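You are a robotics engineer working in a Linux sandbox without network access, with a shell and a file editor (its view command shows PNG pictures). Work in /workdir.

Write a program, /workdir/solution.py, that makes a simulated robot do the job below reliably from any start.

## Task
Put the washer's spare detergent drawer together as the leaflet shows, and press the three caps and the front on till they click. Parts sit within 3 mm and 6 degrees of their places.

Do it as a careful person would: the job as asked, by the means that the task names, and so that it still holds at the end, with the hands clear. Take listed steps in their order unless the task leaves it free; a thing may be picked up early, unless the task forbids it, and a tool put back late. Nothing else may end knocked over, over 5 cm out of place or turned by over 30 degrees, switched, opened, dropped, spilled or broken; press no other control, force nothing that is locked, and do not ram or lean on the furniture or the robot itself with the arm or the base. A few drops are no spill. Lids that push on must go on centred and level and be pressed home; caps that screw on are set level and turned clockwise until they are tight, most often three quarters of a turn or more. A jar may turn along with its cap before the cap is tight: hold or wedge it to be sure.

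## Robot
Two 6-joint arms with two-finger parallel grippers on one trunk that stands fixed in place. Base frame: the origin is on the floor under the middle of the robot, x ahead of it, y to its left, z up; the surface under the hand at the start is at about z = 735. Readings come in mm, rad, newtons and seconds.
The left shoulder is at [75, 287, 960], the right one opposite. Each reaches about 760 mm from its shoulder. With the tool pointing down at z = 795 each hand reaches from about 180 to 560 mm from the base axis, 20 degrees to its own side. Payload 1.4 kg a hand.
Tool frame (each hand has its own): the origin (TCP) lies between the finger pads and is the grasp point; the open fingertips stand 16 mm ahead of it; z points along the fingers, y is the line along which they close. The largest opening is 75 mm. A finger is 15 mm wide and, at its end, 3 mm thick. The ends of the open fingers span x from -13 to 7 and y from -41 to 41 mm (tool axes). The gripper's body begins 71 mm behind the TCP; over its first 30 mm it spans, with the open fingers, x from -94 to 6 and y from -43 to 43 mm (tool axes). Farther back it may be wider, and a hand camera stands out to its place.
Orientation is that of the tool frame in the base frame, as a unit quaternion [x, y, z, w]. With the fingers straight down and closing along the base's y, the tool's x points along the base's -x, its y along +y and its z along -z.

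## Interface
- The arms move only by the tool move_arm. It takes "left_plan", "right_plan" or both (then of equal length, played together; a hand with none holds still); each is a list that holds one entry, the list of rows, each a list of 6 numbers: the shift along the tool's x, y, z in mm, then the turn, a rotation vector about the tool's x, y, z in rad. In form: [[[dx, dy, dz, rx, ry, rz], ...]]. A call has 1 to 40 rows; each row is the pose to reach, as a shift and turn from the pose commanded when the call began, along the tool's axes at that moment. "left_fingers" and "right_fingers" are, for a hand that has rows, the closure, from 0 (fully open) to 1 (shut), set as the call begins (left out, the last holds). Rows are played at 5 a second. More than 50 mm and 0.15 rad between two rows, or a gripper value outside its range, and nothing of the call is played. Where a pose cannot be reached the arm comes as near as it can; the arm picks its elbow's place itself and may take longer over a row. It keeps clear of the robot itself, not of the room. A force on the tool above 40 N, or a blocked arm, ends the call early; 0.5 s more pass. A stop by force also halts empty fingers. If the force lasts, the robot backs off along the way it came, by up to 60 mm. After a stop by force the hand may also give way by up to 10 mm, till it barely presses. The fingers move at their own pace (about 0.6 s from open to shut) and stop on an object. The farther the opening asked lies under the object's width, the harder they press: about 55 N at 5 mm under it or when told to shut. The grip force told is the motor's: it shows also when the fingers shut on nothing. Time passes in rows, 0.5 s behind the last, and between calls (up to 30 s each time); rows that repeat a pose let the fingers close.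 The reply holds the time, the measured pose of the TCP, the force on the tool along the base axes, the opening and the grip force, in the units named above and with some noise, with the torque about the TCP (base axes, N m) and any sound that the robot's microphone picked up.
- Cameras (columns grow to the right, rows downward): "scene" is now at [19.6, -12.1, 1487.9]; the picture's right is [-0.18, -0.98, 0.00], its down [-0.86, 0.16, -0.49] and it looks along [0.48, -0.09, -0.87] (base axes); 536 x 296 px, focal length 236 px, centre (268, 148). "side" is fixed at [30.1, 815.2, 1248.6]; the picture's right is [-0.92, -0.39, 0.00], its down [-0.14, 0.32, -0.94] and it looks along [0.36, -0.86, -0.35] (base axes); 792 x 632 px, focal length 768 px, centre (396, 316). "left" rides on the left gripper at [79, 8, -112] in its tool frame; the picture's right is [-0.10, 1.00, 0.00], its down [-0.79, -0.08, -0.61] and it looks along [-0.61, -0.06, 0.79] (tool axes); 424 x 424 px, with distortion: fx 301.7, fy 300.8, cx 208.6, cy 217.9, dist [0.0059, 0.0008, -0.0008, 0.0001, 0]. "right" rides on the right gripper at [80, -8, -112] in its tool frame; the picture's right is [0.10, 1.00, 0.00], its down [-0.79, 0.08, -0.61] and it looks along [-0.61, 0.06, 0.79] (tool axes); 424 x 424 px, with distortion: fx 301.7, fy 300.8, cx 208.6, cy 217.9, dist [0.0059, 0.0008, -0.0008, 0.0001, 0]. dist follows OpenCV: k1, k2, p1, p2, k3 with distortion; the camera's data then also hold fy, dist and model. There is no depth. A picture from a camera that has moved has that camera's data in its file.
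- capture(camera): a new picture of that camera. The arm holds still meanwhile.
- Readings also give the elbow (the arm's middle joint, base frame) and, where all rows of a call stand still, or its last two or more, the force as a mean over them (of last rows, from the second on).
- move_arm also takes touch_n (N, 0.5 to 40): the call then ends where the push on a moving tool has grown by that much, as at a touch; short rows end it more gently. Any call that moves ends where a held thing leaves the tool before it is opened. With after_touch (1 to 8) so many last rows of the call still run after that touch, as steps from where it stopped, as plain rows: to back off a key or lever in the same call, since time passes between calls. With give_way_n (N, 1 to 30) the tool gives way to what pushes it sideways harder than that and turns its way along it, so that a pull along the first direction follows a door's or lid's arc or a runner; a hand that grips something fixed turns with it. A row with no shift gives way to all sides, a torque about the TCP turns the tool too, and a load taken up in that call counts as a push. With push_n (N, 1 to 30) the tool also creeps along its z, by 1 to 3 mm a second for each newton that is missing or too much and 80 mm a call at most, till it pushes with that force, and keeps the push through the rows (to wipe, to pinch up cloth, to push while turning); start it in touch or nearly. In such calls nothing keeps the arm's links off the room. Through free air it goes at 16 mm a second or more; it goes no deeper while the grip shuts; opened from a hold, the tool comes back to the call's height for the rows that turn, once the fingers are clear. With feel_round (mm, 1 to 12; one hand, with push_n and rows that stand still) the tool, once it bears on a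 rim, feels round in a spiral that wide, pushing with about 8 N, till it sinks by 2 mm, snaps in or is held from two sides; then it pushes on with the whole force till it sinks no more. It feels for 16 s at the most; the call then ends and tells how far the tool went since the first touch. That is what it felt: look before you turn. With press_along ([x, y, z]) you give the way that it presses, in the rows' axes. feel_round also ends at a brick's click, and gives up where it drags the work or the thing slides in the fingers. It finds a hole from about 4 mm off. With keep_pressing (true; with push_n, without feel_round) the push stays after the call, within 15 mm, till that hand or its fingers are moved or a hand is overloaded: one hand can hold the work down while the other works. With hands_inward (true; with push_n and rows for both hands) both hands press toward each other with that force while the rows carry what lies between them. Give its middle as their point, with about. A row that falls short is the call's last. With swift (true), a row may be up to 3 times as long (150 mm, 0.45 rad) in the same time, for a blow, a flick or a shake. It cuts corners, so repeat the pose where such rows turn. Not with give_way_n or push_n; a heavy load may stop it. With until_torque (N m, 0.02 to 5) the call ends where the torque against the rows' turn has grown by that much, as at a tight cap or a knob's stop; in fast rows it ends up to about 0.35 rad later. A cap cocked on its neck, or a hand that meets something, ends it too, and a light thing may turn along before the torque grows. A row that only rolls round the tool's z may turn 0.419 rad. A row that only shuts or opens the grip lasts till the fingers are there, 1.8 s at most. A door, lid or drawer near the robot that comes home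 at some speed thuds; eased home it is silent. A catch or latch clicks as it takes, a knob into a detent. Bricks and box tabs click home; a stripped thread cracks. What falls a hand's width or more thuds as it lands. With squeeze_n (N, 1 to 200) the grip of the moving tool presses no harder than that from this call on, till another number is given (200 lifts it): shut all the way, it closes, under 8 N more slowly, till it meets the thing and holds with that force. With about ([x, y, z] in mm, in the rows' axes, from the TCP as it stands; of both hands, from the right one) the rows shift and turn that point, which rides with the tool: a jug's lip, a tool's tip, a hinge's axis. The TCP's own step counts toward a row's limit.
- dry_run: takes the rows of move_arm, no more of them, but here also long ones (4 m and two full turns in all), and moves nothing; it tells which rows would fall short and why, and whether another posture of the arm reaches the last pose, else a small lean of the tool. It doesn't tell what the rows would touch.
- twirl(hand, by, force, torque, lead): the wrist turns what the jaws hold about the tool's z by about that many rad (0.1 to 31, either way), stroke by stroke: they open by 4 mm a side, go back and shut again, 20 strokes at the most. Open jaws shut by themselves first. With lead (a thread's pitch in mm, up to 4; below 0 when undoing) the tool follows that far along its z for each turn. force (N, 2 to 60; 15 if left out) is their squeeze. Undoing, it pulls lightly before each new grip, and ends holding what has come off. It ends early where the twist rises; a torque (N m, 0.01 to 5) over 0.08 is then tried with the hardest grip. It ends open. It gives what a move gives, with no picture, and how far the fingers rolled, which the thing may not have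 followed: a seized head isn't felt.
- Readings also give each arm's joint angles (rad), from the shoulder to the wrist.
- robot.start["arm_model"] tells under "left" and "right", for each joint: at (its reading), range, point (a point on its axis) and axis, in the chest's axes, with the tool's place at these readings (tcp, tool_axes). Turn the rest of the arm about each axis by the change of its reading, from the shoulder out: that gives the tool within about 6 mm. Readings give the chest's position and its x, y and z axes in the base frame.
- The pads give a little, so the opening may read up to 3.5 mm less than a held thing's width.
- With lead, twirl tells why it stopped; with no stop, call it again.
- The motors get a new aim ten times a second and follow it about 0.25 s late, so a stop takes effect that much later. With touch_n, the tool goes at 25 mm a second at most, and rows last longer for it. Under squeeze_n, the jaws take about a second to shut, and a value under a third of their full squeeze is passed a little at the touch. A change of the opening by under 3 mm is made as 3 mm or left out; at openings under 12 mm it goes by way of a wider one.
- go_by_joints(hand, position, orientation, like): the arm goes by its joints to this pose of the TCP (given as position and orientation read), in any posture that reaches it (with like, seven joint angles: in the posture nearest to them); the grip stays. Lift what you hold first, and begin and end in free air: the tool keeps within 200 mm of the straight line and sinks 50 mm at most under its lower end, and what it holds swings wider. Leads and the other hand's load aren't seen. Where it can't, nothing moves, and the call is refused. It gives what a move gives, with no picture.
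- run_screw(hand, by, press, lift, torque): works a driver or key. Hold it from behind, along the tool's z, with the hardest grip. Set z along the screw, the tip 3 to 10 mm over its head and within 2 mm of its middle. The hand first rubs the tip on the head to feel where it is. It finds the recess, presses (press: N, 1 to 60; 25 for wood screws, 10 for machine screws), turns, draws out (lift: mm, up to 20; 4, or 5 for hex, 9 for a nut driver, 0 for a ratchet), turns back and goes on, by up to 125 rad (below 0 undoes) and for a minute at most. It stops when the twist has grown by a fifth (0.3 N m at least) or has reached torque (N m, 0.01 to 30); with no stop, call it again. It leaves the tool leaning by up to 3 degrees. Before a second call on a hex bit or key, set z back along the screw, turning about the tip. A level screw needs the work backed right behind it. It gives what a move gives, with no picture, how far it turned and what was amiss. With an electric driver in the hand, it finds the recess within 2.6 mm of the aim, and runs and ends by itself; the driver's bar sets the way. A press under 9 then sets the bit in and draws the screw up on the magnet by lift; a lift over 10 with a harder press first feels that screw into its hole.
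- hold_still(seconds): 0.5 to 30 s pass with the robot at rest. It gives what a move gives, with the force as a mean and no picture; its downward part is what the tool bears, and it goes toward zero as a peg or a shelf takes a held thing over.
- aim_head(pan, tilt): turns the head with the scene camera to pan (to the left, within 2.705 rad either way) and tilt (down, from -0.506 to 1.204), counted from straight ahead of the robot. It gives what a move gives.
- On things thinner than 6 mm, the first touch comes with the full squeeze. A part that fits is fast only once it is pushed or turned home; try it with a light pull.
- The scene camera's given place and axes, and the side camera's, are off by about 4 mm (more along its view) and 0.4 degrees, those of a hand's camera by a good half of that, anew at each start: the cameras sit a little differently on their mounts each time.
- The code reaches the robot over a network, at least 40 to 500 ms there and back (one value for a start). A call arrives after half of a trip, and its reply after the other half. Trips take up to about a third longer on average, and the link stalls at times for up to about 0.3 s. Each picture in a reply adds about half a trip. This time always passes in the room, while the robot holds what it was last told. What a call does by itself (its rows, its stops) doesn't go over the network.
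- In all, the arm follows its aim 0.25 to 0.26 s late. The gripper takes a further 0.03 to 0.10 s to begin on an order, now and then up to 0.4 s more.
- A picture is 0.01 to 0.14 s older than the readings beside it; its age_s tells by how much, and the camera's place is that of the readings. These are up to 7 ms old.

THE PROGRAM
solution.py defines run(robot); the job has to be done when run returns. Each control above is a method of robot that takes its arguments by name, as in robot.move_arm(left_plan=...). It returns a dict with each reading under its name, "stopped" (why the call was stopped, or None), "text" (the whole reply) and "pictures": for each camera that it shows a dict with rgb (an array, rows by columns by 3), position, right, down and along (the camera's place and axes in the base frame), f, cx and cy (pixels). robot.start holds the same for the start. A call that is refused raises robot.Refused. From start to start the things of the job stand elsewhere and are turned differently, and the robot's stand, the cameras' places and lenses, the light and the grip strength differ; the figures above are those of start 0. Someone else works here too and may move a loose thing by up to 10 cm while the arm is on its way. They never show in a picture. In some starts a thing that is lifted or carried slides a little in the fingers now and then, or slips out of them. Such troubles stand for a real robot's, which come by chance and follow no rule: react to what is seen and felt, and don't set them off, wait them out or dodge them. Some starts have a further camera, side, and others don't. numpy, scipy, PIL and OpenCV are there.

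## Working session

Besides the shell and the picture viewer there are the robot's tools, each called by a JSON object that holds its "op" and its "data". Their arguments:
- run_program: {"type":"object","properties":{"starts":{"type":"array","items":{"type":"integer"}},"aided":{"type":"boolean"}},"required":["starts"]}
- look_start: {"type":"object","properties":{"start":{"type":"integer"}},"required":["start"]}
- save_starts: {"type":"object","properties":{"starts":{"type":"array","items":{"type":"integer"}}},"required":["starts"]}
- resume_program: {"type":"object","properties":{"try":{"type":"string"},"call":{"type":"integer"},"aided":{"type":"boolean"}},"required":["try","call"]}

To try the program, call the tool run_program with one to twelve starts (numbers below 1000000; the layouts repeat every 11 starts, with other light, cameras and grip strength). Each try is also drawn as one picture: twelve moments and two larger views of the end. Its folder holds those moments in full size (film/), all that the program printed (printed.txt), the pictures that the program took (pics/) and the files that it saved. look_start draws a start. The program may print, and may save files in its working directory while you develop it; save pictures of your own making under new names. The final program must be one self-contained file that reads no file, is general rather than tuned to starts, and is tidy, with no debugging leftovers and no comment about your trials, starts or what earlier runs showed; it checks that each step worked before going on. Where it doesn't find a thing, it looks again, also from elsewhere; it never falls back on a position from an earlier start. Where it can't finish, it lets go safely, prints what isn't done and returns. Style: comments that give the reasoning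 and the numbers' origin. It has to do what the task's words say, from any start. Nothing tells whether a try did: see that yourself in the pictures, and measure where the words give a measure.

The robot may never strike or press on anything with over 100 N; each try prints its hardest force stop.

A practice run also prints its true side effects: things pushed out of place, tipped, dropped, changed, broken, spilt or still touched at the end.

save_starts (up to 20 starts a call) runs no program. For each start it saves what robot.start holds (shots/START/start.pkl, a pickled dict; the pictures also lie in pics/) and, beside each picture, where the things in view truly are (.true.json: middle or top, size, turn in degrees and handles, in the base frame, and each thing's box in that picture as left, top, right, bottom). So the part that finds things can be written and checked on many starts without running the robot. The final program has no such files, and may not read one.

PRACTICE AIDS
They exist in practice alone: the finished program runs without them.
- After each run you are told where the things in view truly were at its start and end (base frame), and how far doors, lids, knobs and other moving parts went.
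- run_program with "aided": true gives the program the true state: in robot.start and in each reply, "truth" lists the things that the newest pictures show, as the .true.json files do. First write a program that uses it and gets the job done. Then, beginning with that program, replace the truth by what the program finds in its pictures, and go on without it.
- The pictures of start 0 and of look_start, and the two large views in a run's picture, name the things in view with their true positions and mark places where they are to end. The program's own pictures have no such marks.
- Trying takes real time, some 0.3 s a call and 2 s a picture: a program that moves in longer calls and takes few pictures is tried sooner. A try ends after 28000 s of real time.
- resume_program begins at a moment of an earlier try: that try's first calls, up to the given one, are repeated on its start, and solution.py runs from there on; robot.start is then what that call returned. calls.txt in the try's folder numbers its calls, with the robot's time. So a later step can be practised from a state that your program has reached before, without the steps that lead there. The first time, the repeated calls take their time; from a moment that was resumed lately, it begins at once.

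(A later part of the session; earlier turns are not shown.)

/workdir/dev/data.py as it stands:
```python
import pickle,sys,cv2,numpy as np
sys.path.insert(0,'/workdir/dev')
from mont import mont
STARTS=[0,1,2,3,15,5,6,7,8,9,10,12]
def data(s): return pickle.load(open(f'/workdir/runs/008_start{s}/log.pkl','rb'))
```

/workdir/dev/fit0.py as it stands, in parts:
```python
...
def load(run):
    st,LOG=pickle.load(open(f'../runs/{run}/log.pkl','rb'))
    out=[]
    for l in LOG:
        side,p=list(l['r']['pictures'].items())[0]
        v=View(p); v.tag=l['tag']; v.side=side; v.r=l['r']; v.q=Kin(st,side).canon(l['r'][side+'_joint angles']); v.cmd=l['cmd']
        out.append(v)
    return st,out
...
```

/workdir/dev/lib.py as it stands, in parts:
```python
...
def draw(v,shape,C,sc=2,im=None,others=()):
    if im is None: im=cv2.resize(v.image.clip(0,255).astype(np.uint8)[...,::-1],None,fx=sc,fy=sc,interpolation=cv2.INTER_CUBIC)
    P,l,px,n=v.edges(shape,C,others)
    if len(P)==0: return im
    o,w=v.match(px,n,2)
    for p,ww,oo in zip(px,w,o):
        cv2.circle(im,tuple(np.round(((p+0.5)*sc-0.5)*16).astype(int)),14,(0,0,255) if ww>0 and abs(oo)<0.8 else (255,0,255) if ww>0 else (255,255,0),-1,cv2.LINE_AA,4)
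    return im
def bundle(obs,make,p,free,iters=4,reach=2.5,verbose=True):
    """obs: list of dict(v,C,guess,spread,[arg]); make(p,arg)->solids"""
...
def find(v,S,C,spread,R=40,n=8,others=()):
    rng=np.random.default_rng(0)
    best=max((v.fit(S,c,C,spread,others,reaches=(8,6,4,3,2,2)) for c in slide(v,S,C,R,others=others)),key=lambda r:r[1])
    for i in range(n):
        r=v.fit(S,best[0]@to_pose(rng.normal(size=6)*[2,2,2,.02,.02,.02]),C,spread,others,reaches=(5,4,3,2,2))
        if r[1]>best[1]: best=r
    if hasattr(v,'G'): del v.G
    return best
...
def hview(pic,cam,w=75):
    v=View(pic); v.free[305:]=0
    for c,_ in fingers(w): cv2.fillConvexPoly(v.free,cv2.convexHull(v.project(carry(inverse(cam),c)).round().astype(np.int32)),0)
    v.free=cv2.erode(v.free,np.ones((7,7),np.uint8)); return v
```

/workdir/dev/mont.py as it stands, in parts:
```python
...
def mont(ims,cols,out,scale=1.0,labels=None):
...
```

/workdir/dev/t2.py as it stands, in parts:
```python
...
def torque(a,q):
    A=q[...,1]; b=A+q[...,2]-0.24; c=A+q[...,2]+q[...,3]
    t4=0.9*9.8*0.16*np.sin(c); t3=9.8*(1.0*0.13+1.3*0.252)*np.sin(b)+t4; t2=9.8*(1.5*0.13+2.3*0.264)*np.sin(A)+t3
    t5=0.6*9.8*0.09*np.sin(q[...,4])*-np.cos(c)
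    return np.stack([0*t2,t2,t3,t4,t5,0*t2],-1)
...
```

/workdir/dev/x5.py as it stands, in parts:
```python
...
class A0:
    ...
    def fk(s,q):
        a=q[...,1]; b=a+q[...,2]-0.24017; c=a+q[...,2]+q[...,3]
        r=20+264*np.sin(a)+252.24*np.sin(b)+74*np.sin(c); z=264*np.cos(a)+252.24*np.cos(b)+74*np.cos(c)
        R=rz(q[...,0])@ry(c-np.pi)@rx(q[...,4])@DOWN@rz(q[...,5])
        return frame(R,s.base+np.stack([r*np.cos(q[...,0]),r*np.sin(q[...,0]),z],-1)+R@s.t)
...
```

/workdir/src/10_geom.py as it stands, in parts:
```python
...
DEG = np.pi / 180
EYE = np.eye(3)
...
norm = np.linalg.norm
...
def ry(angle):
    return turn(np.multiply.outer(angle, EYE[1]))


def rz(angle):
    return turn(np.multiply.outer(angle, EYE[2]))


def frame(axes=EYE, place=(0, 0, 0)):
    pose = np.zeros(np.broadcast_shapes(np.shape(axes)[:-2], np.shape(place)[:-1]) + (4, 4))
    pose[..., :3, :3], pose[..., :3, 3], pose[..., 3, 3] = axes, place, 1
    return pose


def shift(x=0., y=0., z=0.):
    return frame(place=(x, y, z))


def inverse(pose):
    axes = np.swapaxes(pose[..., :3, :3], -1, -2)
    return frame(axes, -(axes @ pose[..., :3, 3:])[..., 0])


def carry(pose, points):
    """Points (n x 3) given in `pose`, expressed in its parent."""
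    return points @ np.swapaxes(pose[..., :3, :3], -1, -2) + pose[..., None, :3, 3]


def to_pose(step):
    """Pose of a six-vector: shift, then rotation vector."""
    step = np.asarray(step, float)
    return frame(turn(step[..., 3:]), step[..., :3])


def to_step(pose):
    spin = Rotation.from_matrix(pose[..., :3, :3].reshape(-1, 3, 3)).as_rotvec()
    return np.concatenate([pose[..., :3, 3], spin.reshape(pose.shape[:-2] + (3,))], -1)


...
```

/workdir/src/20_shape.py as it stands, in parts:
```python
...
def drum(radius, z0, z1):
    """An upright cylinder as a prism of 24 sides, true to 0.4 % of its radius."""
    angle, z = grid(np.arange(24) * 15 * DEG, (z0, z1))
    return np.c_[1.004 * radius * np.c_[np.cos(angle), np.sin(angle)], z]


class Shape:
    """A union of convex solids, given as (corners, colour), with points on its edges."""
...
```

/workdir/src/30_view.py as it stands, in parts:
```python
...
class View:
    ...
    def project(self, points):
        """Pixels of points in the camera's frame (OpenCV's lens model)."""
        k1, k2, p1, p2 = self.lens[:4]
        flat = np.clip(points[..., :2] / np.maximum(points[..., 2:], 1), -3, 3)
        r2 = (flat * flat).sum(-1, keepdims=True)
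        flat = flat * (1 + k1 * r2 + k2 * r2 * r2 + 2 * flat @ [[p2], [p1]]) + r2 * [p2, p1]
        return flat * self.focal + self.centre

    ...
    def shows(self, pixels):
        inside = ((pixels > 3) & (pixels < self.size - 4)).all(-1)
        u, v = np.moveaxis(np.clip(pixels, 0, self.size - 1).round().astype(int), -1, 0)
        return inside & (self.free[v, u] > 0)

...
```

View /workdir/m.png

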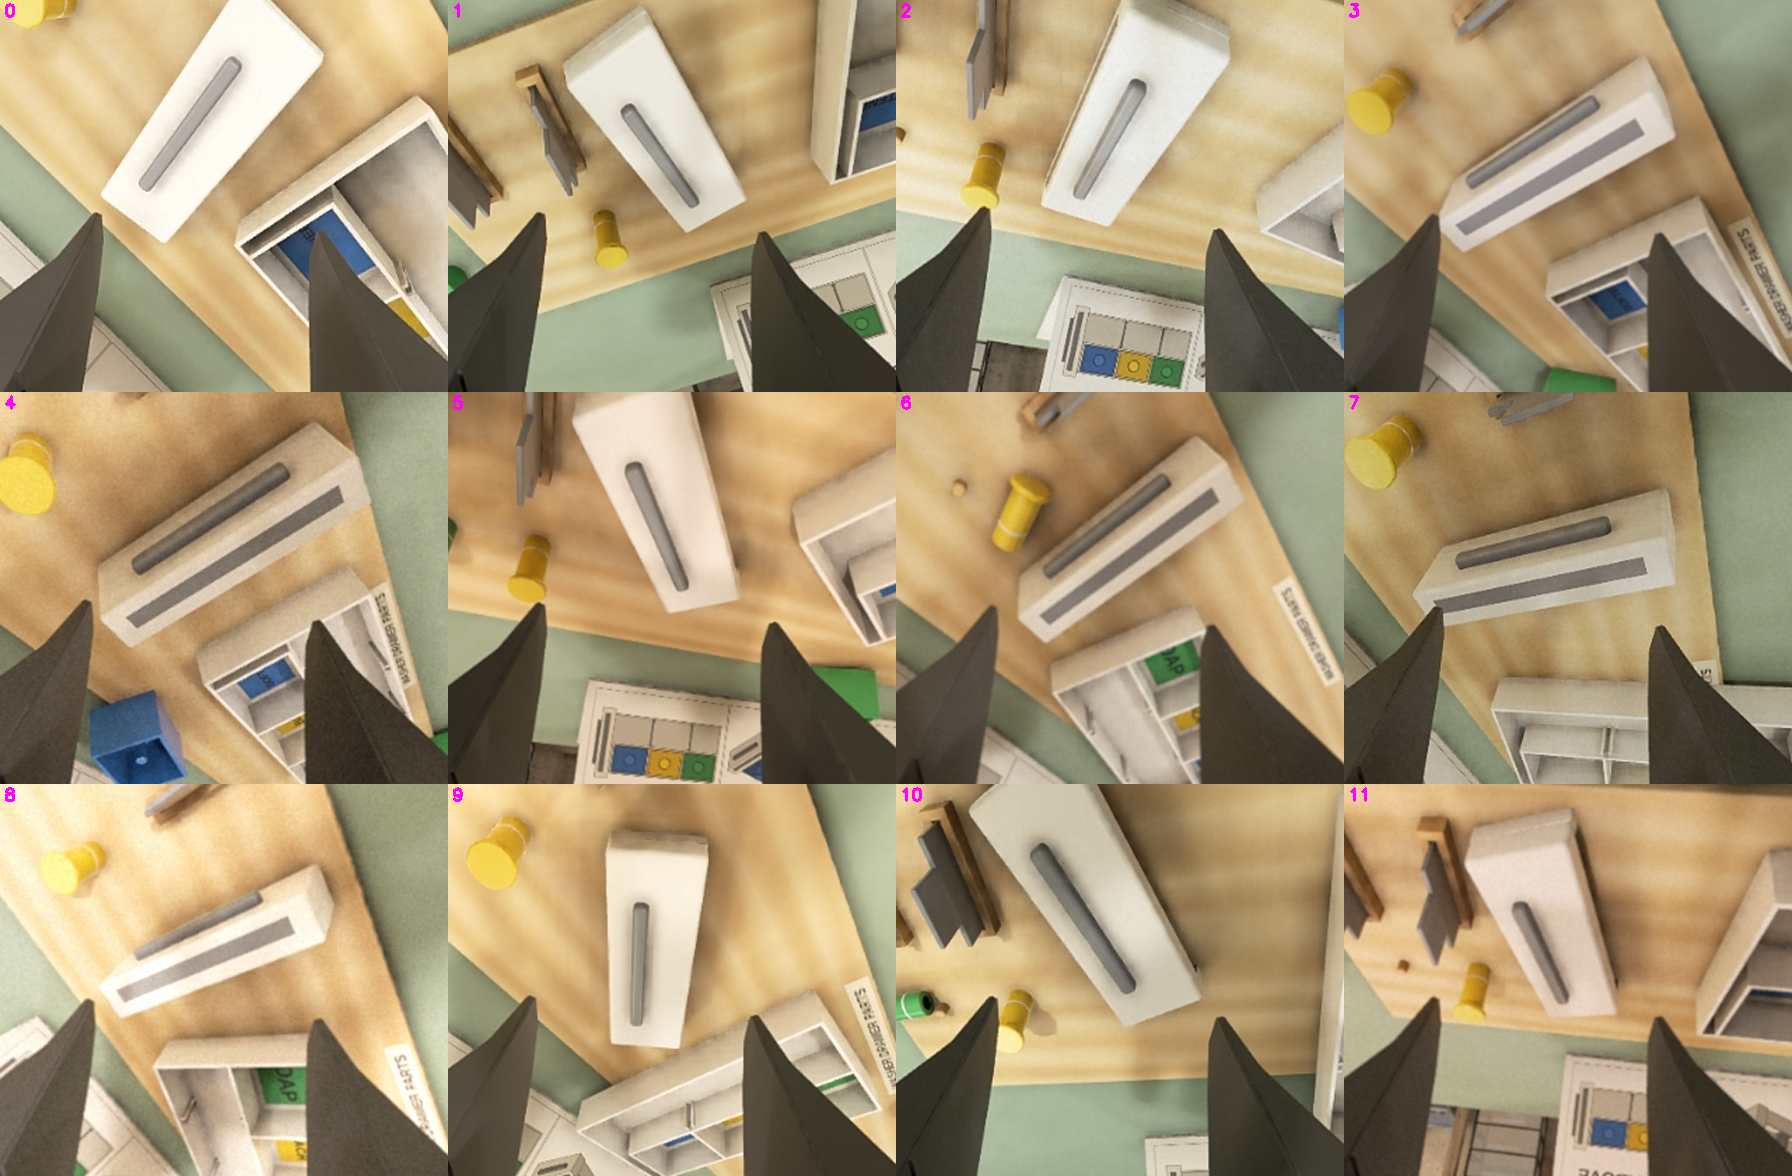

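```bash
cd /workdir/dev; cat > camposes.py <<'EOF'
exec(open('t2.py').read().split('def res')[0])
U=np.array([1,1,1,DEG,DEG,DEG])
pri=np.r_[[.6,1.2,.9,2.2,1,2.4],[.01,.5,.5,.5,.5,.01],[6.3,2.5,3.7,.7,.3,.4],[.5]*3,[.2]*3]
def cam(x,a,M,q):
    T=a.fk(q+DEG*(x[:6]+torque(a,q)*x[6:12]/5)); w=to_pose(x[12:18]*U)
    return frame(w[:3,:3]@T[...,:3,:3],T[...,:3,3]+w[:3,3])@M@to_pose(x[18:24]*U)
out={}
for s,k,a,M,O,q,dr,C in D:
    r=least_squares(lambda x:np.r_[(to_step(inverse(O)@cam(x*pri,a,M,q)@C)/U/[.6,.6,.6,.16,.16,.13]).ravel(),x],np.zeros(24))
    st,tr,LOG,cams=data(s)
    for i,l in enumerate(LOG):
        if l['cam']==k: out[s,i]=cam(r.x*pri,a,M,l['q'])
pickle.dump(out,open('camposes.pkl','wb'))
EOF
export OMP_NUM_THREADS=1; python camposes.py
cat > parts0.py <<'EOF'
from lib import *
CP=pickle.load(open('camposes.pkl','rb'))
def views(word,starts=STARTS,margin=25):
    """all hand views in which a thing with this word in its name lies"""
    for s in starts:
        st,tr,LOG,cams=data(s); M,O,fits=pickle.load(open(f'fit_{s}.pkl','rb'))
        for i,l in enumerate(LOG):
            if (s,i) not in CP or l['tag']=='park': continue
            v=None
            for t in tr:
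                if word in t['name']:
                    p=carry(inverse(CP[s,i]),np.array([t['centre']]))
                    if p[0,2]<50 or p[0,2]>380: continue
                    v=v or hview(l['pic'],M[l['cam']])
                    px=v.project(p)
                    if v.shows(px+margin*np.array([[1,0],[-1,0],[0,1],[0,-1]])).all(): yield s,i,t,v,CP[s,i]
def crop(o,S,half=60,sc=3,marks=True):
    v=o['v']; im=draw(v,S,o['C'],sc,others=o.get('others',())) if marks else cv2.resize(v.image.clip(0,255).astype(np.uint8)[...,::-1],None,fx=sc,fy=sc,interpolation=cv2.INTER_CUBIC)
    c=np.clip(v.project(carry(o['C'],S.middle[None]))[0].astype(int),half,424-half)
    return im[(c[1]-half)*sc:(c[1]+half)*sc,(c[0]-half)*sc:(c[0]+half)*sc]
EOF
cat > m_ins.py <<'EOF'
from parts0 import *
p=dict(L=35.2,W=28,H=46,l=32.5,w=25.2,fl=3,rc=9,zc=8,rs=4.5,zs=40)
def make(p,arg=None):
    g=type('P',(),p)
    L=[box(-g.L,g.L,-g.W,g.W,0,g.fl),box(-g.L,g.L,g.w,g.W,0,g.H),box(-g.L,g.L,-g.W,-g.w,0,g.H),box(-g.L,-g.l,-g.W,g.W,0,g.H),box(g.l,g.L,-g.W,g.W,0,g.H),drum(g.rc,1,g.zc),drum(g.rs,1,g.zs)]
    return [(b,GREEN) for b in L]
S=Shape(make(p),3); obs=[]
for s,i,t,v,W in views('insert',margin=35):
    if t['tilt']: continue
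    C=inverse(W)@frame(rz(t['yaw']*DEG),np.array(t['centre'])-[0,0,23]); sp=np.diag([2.5,2.5,1.5,.007,.007,.015])**2
    F,sh,I=find(v,S,C,sp,12,3)
    if len(obs)<70: obs.append(dict(v=v,C=F,guess=C,spread=sp,s=sh,min=0.5))
print(len(obs))
p=bundle(obs,make,p,list(p),5)
S=Shape(make(p),3)
mont([crop(o,S) for o in obs[::4][:10]]+[crop(o,S,marks=False) for o in obs[::4][:10]],5,'../m.png',1)
print(np.array([o['s'] for o in obs])); E=np.array([to_step(inverse(o['guess'])@o['C']) for o in obs])/[1,1,1,DEG,DEG,DEG]; print(E.mean(0),E.std(0))
EOF
python m_ins.py
```

```text
60
share 0.850 L=35.03(0.03) W=27.80(0.02) H=45.34(0.05) l=32.26(0.03) w=25.03(0.02) fl=3.10(1.83) rc=9.98(0.05) zc=5.31(0.17) rs=4.50(0.02) zs=38.51(0.07)
[0.88 0.87 0.81 0.74 0.81 0.88 0.8  0.87 0.84 0.8  0.78 0.78 0.87 0.82 0.91 0.88 0.94 0.91 0.88 0.92 0.9  0.89 0.9  0.71 0.81 0.74 0.8  0.84 0.89 0.88 0.8  0.86 0.85 0.88 0.88 0.85 0.88 0.82 0.92
 0.85 0.87 0.84 0.86 0.82 0.79 0.94 0.91 0.89 0.91 0.91 0.9  0.82 0.79 0.93 0.8  0.9  0.87 0.76 0.79 0.74]
[-0.42 -0.46 -0.11 -0.05  0.07  0.17] [2.04 1.85 1.44 0.48 0.29 0.35]
```

View /workdir/m.png

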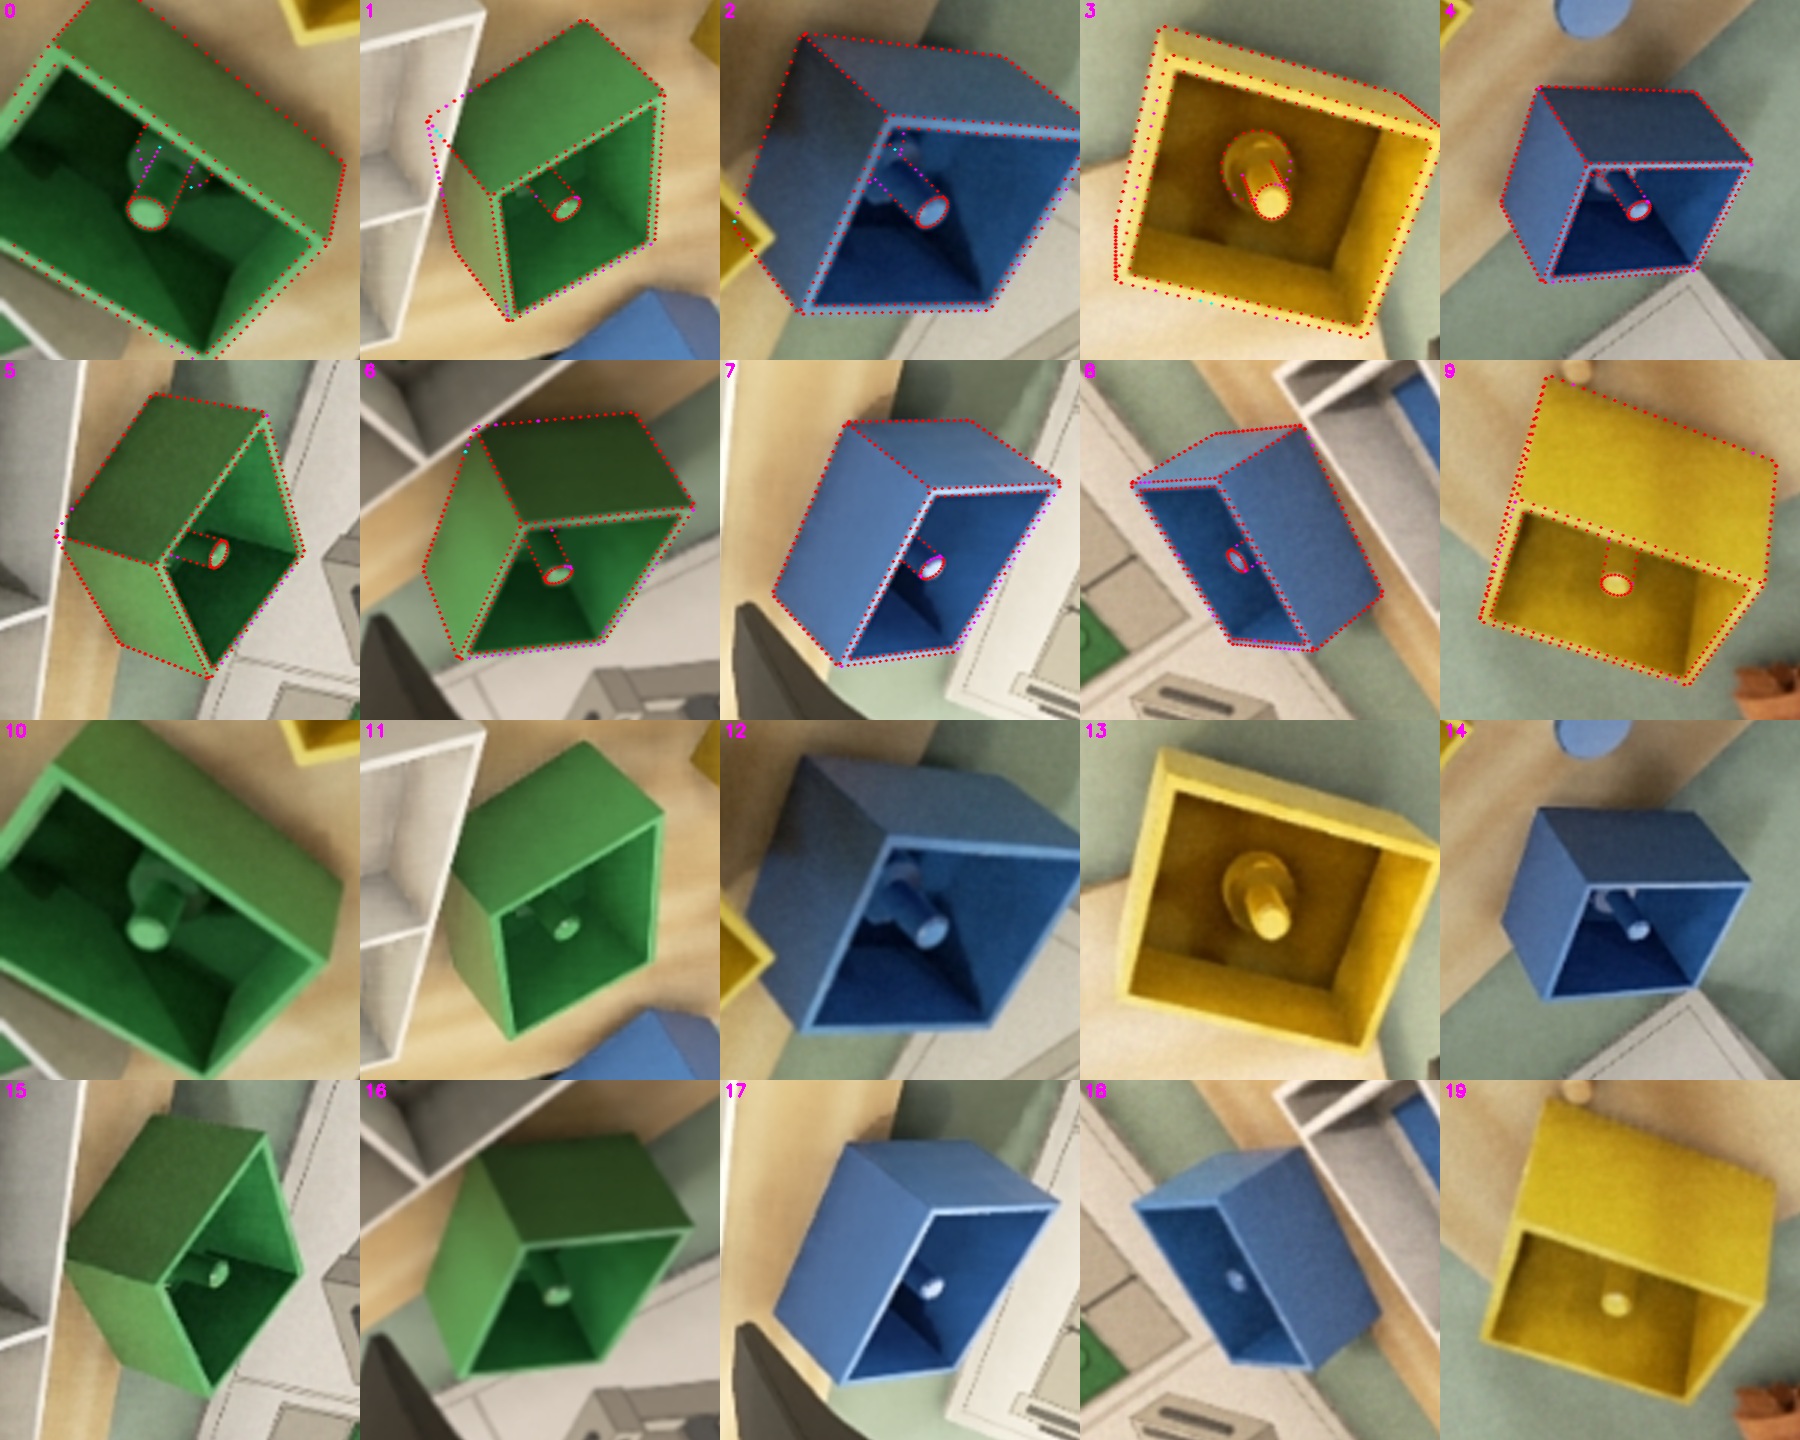

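```bash
cd /workdir/dev; export OMP_NUM_THREADS=1
cat > m_cap.py <<'EOF'
from parts0 import *
p=dict(R=12,r=9,zh=38.5,H=42,z0=11,z1=12.5,rr=9.2)
def make(p,arg=None):
    g=type('P',(),p)
    return [(b,GREEN) for b in (drum(g.r,0,g.zh+1),drum(g.R,g.zh,g.H))]
S=Shape(make(p),2); obs=[]
for s,i,t,v,W in views('cap',margin=20):
    if norm(W[:3,3]-t['centre'])>300: continue
    sp=np.diag([2.5,2.5,2.5,.015,.015,.015])**2
    if t['tilt']==0: Cs=[inverse(W)@frame(EYE,t['centre'])@shift(z=-21)]
    else: Cs=[inverse(W)@frame(rz((t['yaw']+a)*DEG)@ry(86*DEG),t['centre'])@shift(z=-21) for a in(0,90,180,270)]
    r=[find(v,S,C,sp,12,2)+(C,a) for a,C in enumerate(Cs)]; F,sh,I,C,a=max(r,key=lambda r:r[1])
    if t['tilt']: print(s,t['name'],a,round(sh,2),end='; ')
    if len(obs)<90: obs.append(dict(v=v,C=F,guess=C,spread=sp,s=sh,min=0.6,t=t))
print(len(obs))
p=bundle(obs,make,p,['R','r','zh','H'],5)
S=Shape(make(p),2)
oo=[o for o in obs if o['t']['tilt']][:16]+[o for o in obs if not o['t']['tilt']][::4][:8]
mont([crop(o,S,36,4) for o in oo[::4]]+[crop(o,S,36,4,marks=False) for o in oo],6,'../m.png',1)
print(np.array([o['s'] for o in obs])); E=np.array([to_step(inverse(o['guess'])@o['C']) for o in obs])/[1,1,1,DEG,DEG,DEG]; print(E.mean(0),E.std(0))
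EOF
python m_cap.py
```

```text
0 green siphon cap 3 0.49; 1 blue siphon cap 2 0.89; 1 green siphon cap 1 0.36; 2 green siphon cap 3 0.47; 3 green siphon cap 2 0.72; 3 green siphon cap 2 0.74; 15 green siphon cap 2 0.84; 15 green siphon cap 2 0.85; 5 blue siphon cap 2 0.9; 5 blue siphon cap 2 0.82; 6 blue siphon cap 2 0.81; 6 yellow siphon cap 2 0.66; 6 yellow siphon cap 2 0.66; 6 yellow siphon cap 2 0.65; 6 yellow siphon cap 2 0.7; 7 blue siphon cap 2 0.82; 7 blue siphon cap 2 0.83; 7 green siphon cap 3 0.35; 8 blue siphon cap 2 0.88; 8 green siphon cap 1 0.72; 9 blue siphon cap 1 0.37; 9 green siphon cap 1 0.39; 9 green siphon cap 0 0.44; 10 blue siphon cap 2 0.82; 10 green siphon cap 2 0.69; 10 green siphon cap 2 0.82; 12 blue siphon cap 2 0.83; 12 blue siphon cap 2 0.8; 12 green siphon cap 1 0.34; 64
share 0.725 R=11.71(0.03) r=8.69(0.02) zh=38.12(0.09) H=41.46(0.09)
[0.79 0.78 0.45 0.78 0.85 0.39 0.79 0.87 0.49 0.78 0.82 0.8  0.79 0.76 0.8  0.7  0.6  0.88 0.83 0.79 0.9  0.78 0.78 0.91 0.85 0.82 0.81 0.81 0.84 0.8  0.76 0.81 0.77 0.65 0.67 0.64 0.68 0.67 0.83
 0.82 0.34 0.81 0.73 0.91 0.67 0.61 0.65 0.59 0.37 0.41 0.83 0.44 0.68 0.71 0.82 0.74 0.77 0.86 0.74 0.82 0.8  0.33 0.73 0.68]
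[-0.38 -0.74  0.06 -0.21  0.06 -0.  ] [2.01 2.64 2.65 0.41 0.38 0.02]
```

View /workdir/m.png

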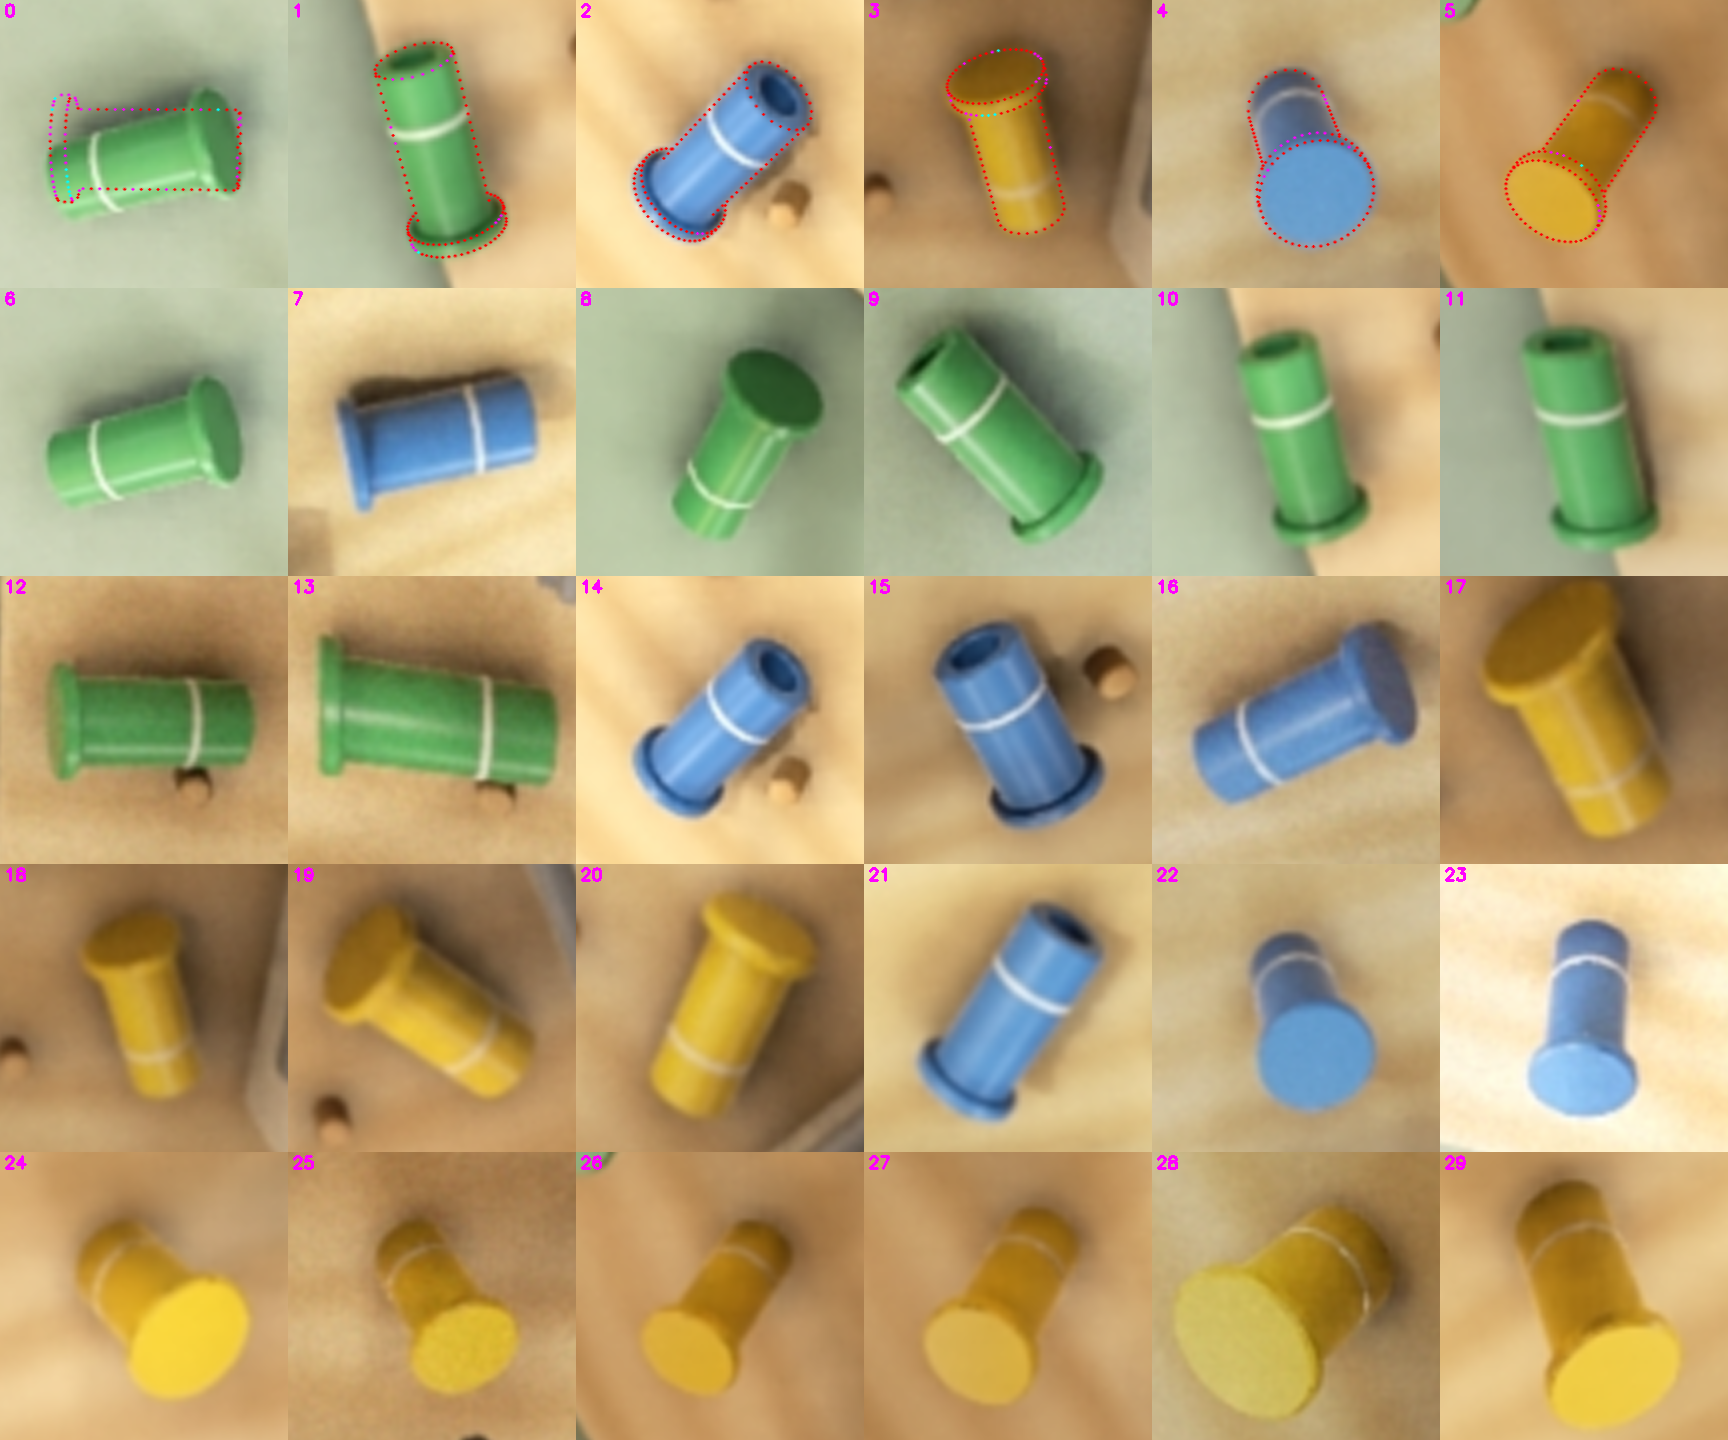

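```bash
cd /workdir/dev; export OMP_NUM_THREADS=1
cat > m_div.py <<'EOF'
from parts0 import *
p=dict(t=1.5,W=28.5,sh=32,tb=14.7,H=56,sx=7,sy=34.25,sz=12,gx=2.3,gy=29.5)
def make(p,arg=None):
    g=type('P',(),p)
    L=[(box(-g.t,g.t,-g.W,g.W,0,g.sh),GREY),(box(-g.t,g.t,-g.tb,g.tb,1,g.H),GREY)]
    for s in(-1,1): L+=[(box(s*g.gx,s*g.sx,-g.sy,g.sy,0,g.sz),WOOD),(box(-g.sx,g.sx,s*g.gy,s*g.sy,0,g.sz),WOOD)]
    return L
S=Shape(make(p),2.5); obs=[]
for s,i,t,v,W in views('divider',margin=30):
    C=inverse(W)@frame(rz(t['yaw']*DEG),np.array(t['centre'])-[0,0,28]); sp=np.diag([2.5,2.5,2,.007,.007,.015])**2
    if norm(C[:3,3])>330: continue
    F,sh,I=find(v,S,C,sp,12,3)
    obs.append(dict(v=v,C=F,guess=C,spread=sp,s=sh,min=0.5))
print(len(obs))
p=bundle(obs,make,p,list(p),6)
S=Shape(make(p),2.5)
oo=obs[::3][:15]
mont([crop(o,S) for o in oo[::3]]+[crop(o,S,marks=False) for o in oo],5,'../m.png',1)
print(np.array([o['s'] for o in obs])); E=np.array([to_step(inverse(o['guess'])@o['C']) for o in obs])/[1,1,1,DEG,DEG,DEG]; print(E.mean(0),E.std(0))
EOF
python m_div.py
```

```text
73
share 0.791 t=1.29(0.01) W=28.27(0.04) sh=31.43(0.07) tb=14.58(0.03) H=55.52(0.09) sx=7.01(0.01) sy=33.87(0.04) sz=11.34(0.05) gx=2.39(0.02) gy=29.13(0.06)
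[0.9  0.79 0.85 0.88 0.94 0.85 0.77 0.88 0.87 0.87 0.92 0.84 0.91 0.84 0.87 0.86 0.76 0.88 0.82 0.8  0.79 0.68 0.77 0.76 0.65 0.84 0.84 0.83 0.73 0.87 0.81 0.82 0.82 0.8  0.78 0.69 0.8  0.72 0.62
 0.66 0.51 0.6  0.61 0.82 0.87 0.81 0.77 0.82 0.73 0.87 0.8  0.65 0.65 0.81 0.89 0.67 0.78 0.81 0.88 0.9  0.78 0.79 0.76 0.86 0.85 0.63 0.71 0.8  0.77 0.79 0.77 0.81 0.82]
[ 2.19 -2.01 -0.62 -0.13 -0.43  0.19] [1.66 1.55 1.39 0.14 0.23 0.25]
```

View /workdir/m.png

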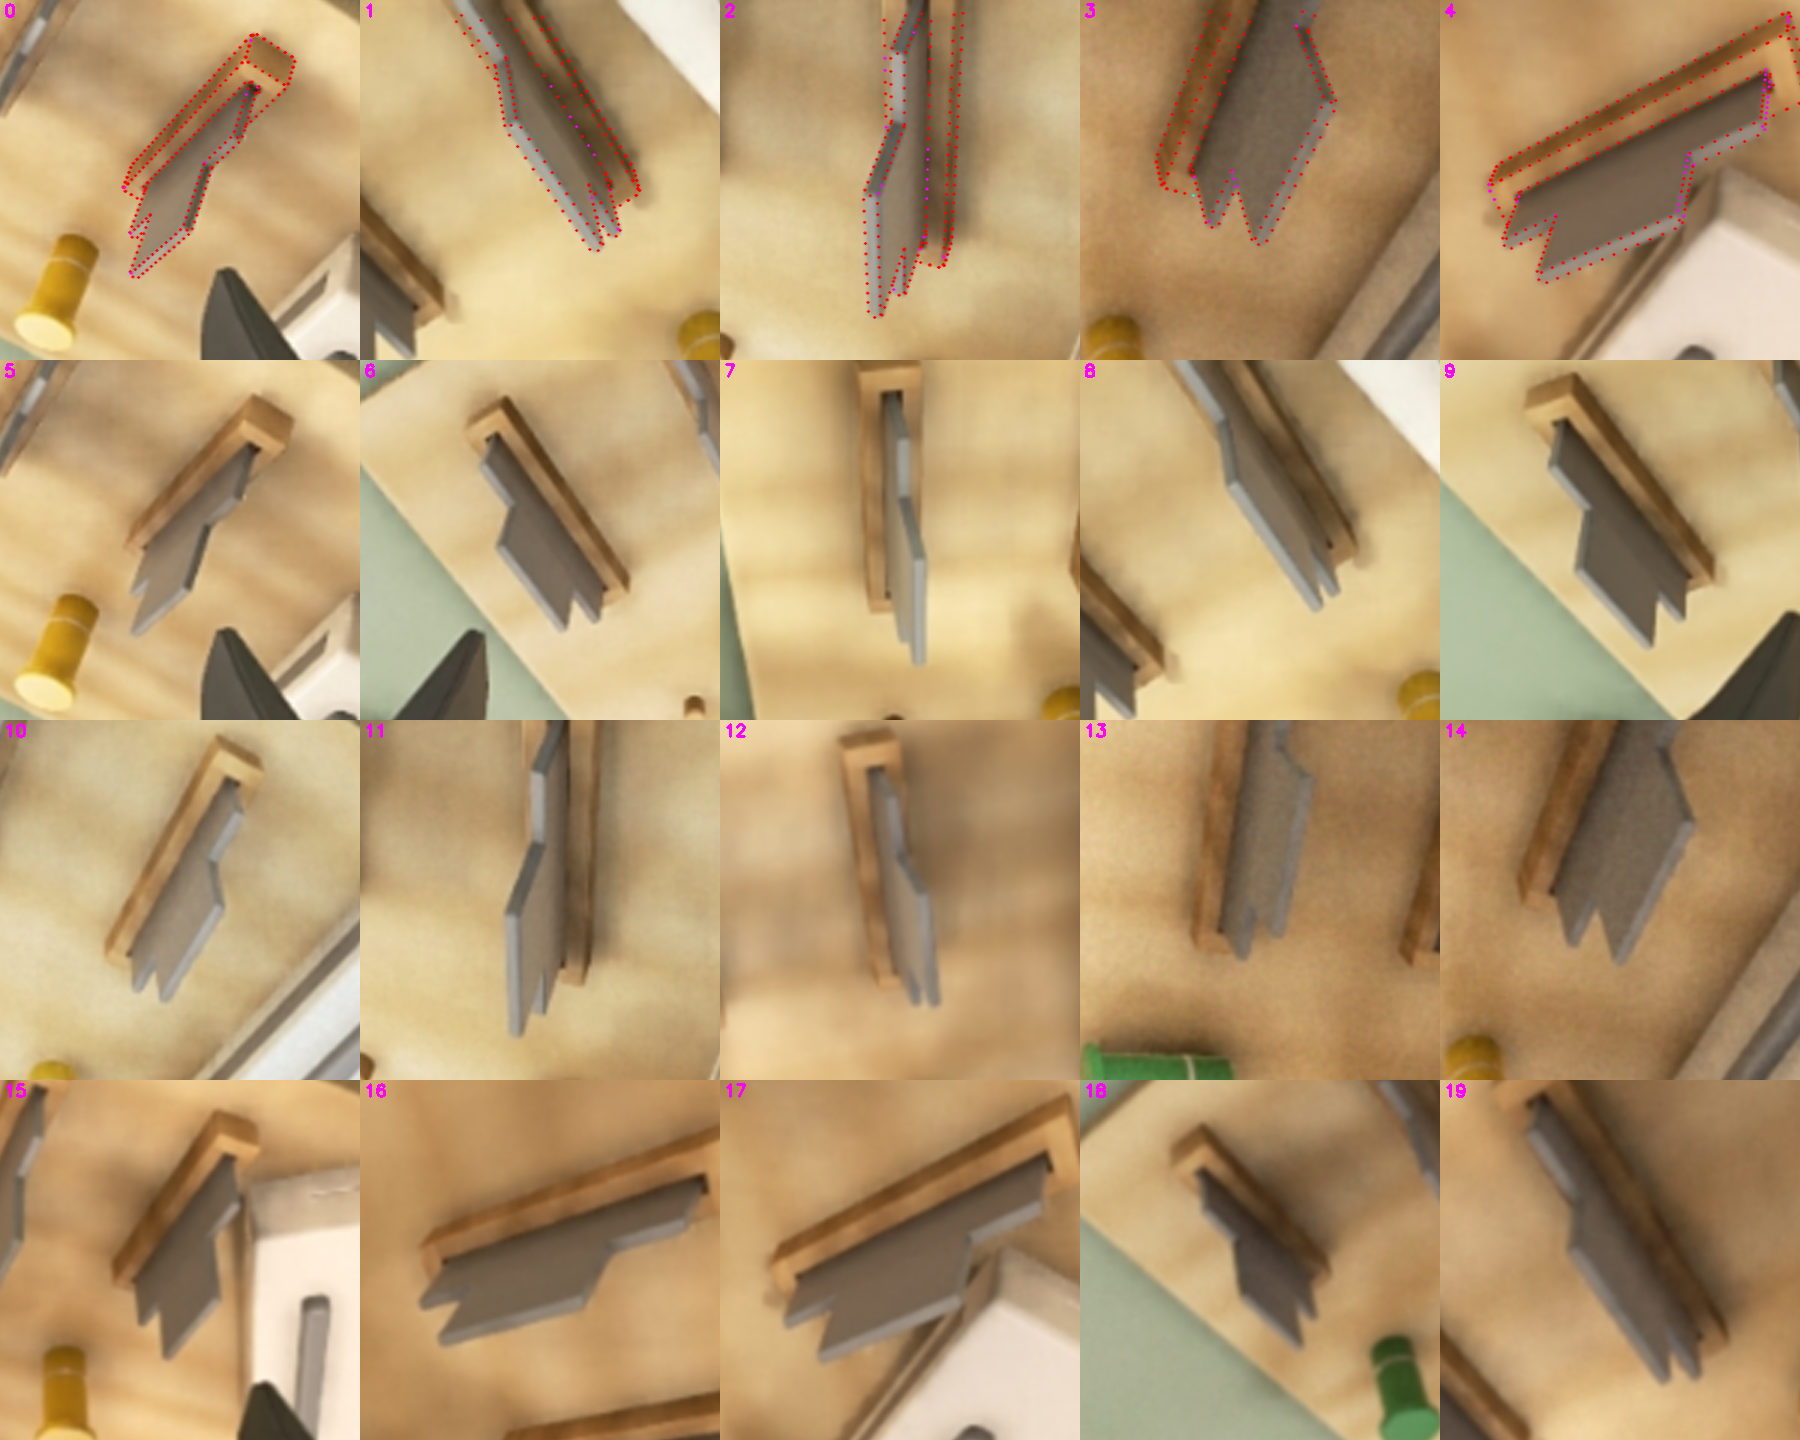

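```bash
cd /workdir/dev; export OMP_NUM_THREADS=1
cat > m_front.py <<'EOF'
from parts0 import *
p=dict(a=-13,b=13,W=71.6,H=52.6,z0=0.3,px=-1.6,bz=34,ci=63.75,ty=52,tz=21.5,tx=-6.5,s0=-4,s1=5.7,sy=60.5,hy=44.5,hx=21,h0=30,h1=39,hc=2.5)
def make(p,arg=None):
    g=type('P',(),p)
    L=[box(g.px,g.b,-g.W,g.W,g.z0,g.H),box(g.a,g.b,-g.W,g.W,g.bz,g.H),box(g.a,g.b,g.ci,g.W,g.z0,g.H),box(g.a,g.b,-g.W,-g.ci,g.z0,g.H),box(g.a,g.tx,-g.ty,g.ty,g.tz,g.bz+1)]
    L=[(b,WHITE) for b in L]+[(box(g.s0,g.s1,-g.sy,g.sy,g.H-1,g.H+0.3),GREY),(box(g.b-1,g.hx,-g.hy,g.hy,g.h0,g.h1),GREY)]
    return L
S=Shape(make(p),3); obs=[]
for s,i,t,v,W in views('front',margin=30):
    if t['tilt']==0: Cs=[inverse(W)@frame(rz(t['yaw']*DEG),t['centre'])@shift(-4,0,-26.5)]
    else: Cs=[inverse(W)@frame(rz((t['yaw']+a)*DEG)@ry(-90*DEG),t['centre'])@shift(-4,0,-26.5) for a in(0,180)]
    if norm(Cs[0][:3,3])>330: continue
    sp=np.diag([2.5,2.5,2.5,.01,.01,.01])**2
    r=[find(v,S,C,sp,12,2)+(C,a) for a,C in enumerate(Cs)]; F,sh,I,C,a=max(r,key=lambda r:r[1])
    if t['tilt']: print(s,a,round(sh,2),end='; ')
    obs.append(dict(v=v,C=F,guess=C,spread=sp,s=sh,min=0.4,t=t))
print(len(obs))
p=bundle(obs,make,p,[k for k in p if k!='hc'],6)
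S=Shape(make(p),3)
oo=obs[::4][:12]
mont([crop(o,S,110,2) for o in oo],4,'../m.png',1)
print(np.array([o['s'] for o in obs])); E=np.array([to_step(inverse(o['guess'])@o['C']) for o in obs])/[1,1,1,DEG,DEG,DEG]; print(E.mean(0),E.std(0))
EOF
python m_front.py
```

```text
0 1 0.76; 0 1 0.79; 1 1 0.73; 1 1 0.76; 1 1 0.78; 2 1 0.22; 2 1 0.18; 5 1 0.16; 5 0 0.12; 9 1 0.79; 10 1 0.76; 10 1 0.75; 12 1 0.67; 12 1 0.71; 12 1 0.7; 28
share 0.707 a=-14.01(0.50) b=12.57(0.47) W=71.59(0.16) H=52.53(0.47) z0=-0.16(0.51) px=-3.70(0.55) bz=33.41(1.82) ci=63.92(0.42) ty=52.00(1.83) tz=21.50(1.83) tx=-6.50(1.83) s0=-4.79(0.49) s1=4.76(0.48) sy=60.19(0.16) hy=44.16(0.12) hx=19.34(0.46) h0=30.12(0.48) h1=37.32(0.48)
[0.82 0.88 0.72 0.88 0.86 0.22 0.18 0.83 0.83 0.84 0.71 0.76 0.84 0.15 0.11 0.68 0.66 0.89 0.83 0.78 0.74 0.75 0.88 0.82 0.8  0.73 0.8  0.8 ]
[ 0.53 -1.08 -0.2   1.64  0.43  0.21] [3.31 3.47 2.78 3.78 0.89 0.49]
```

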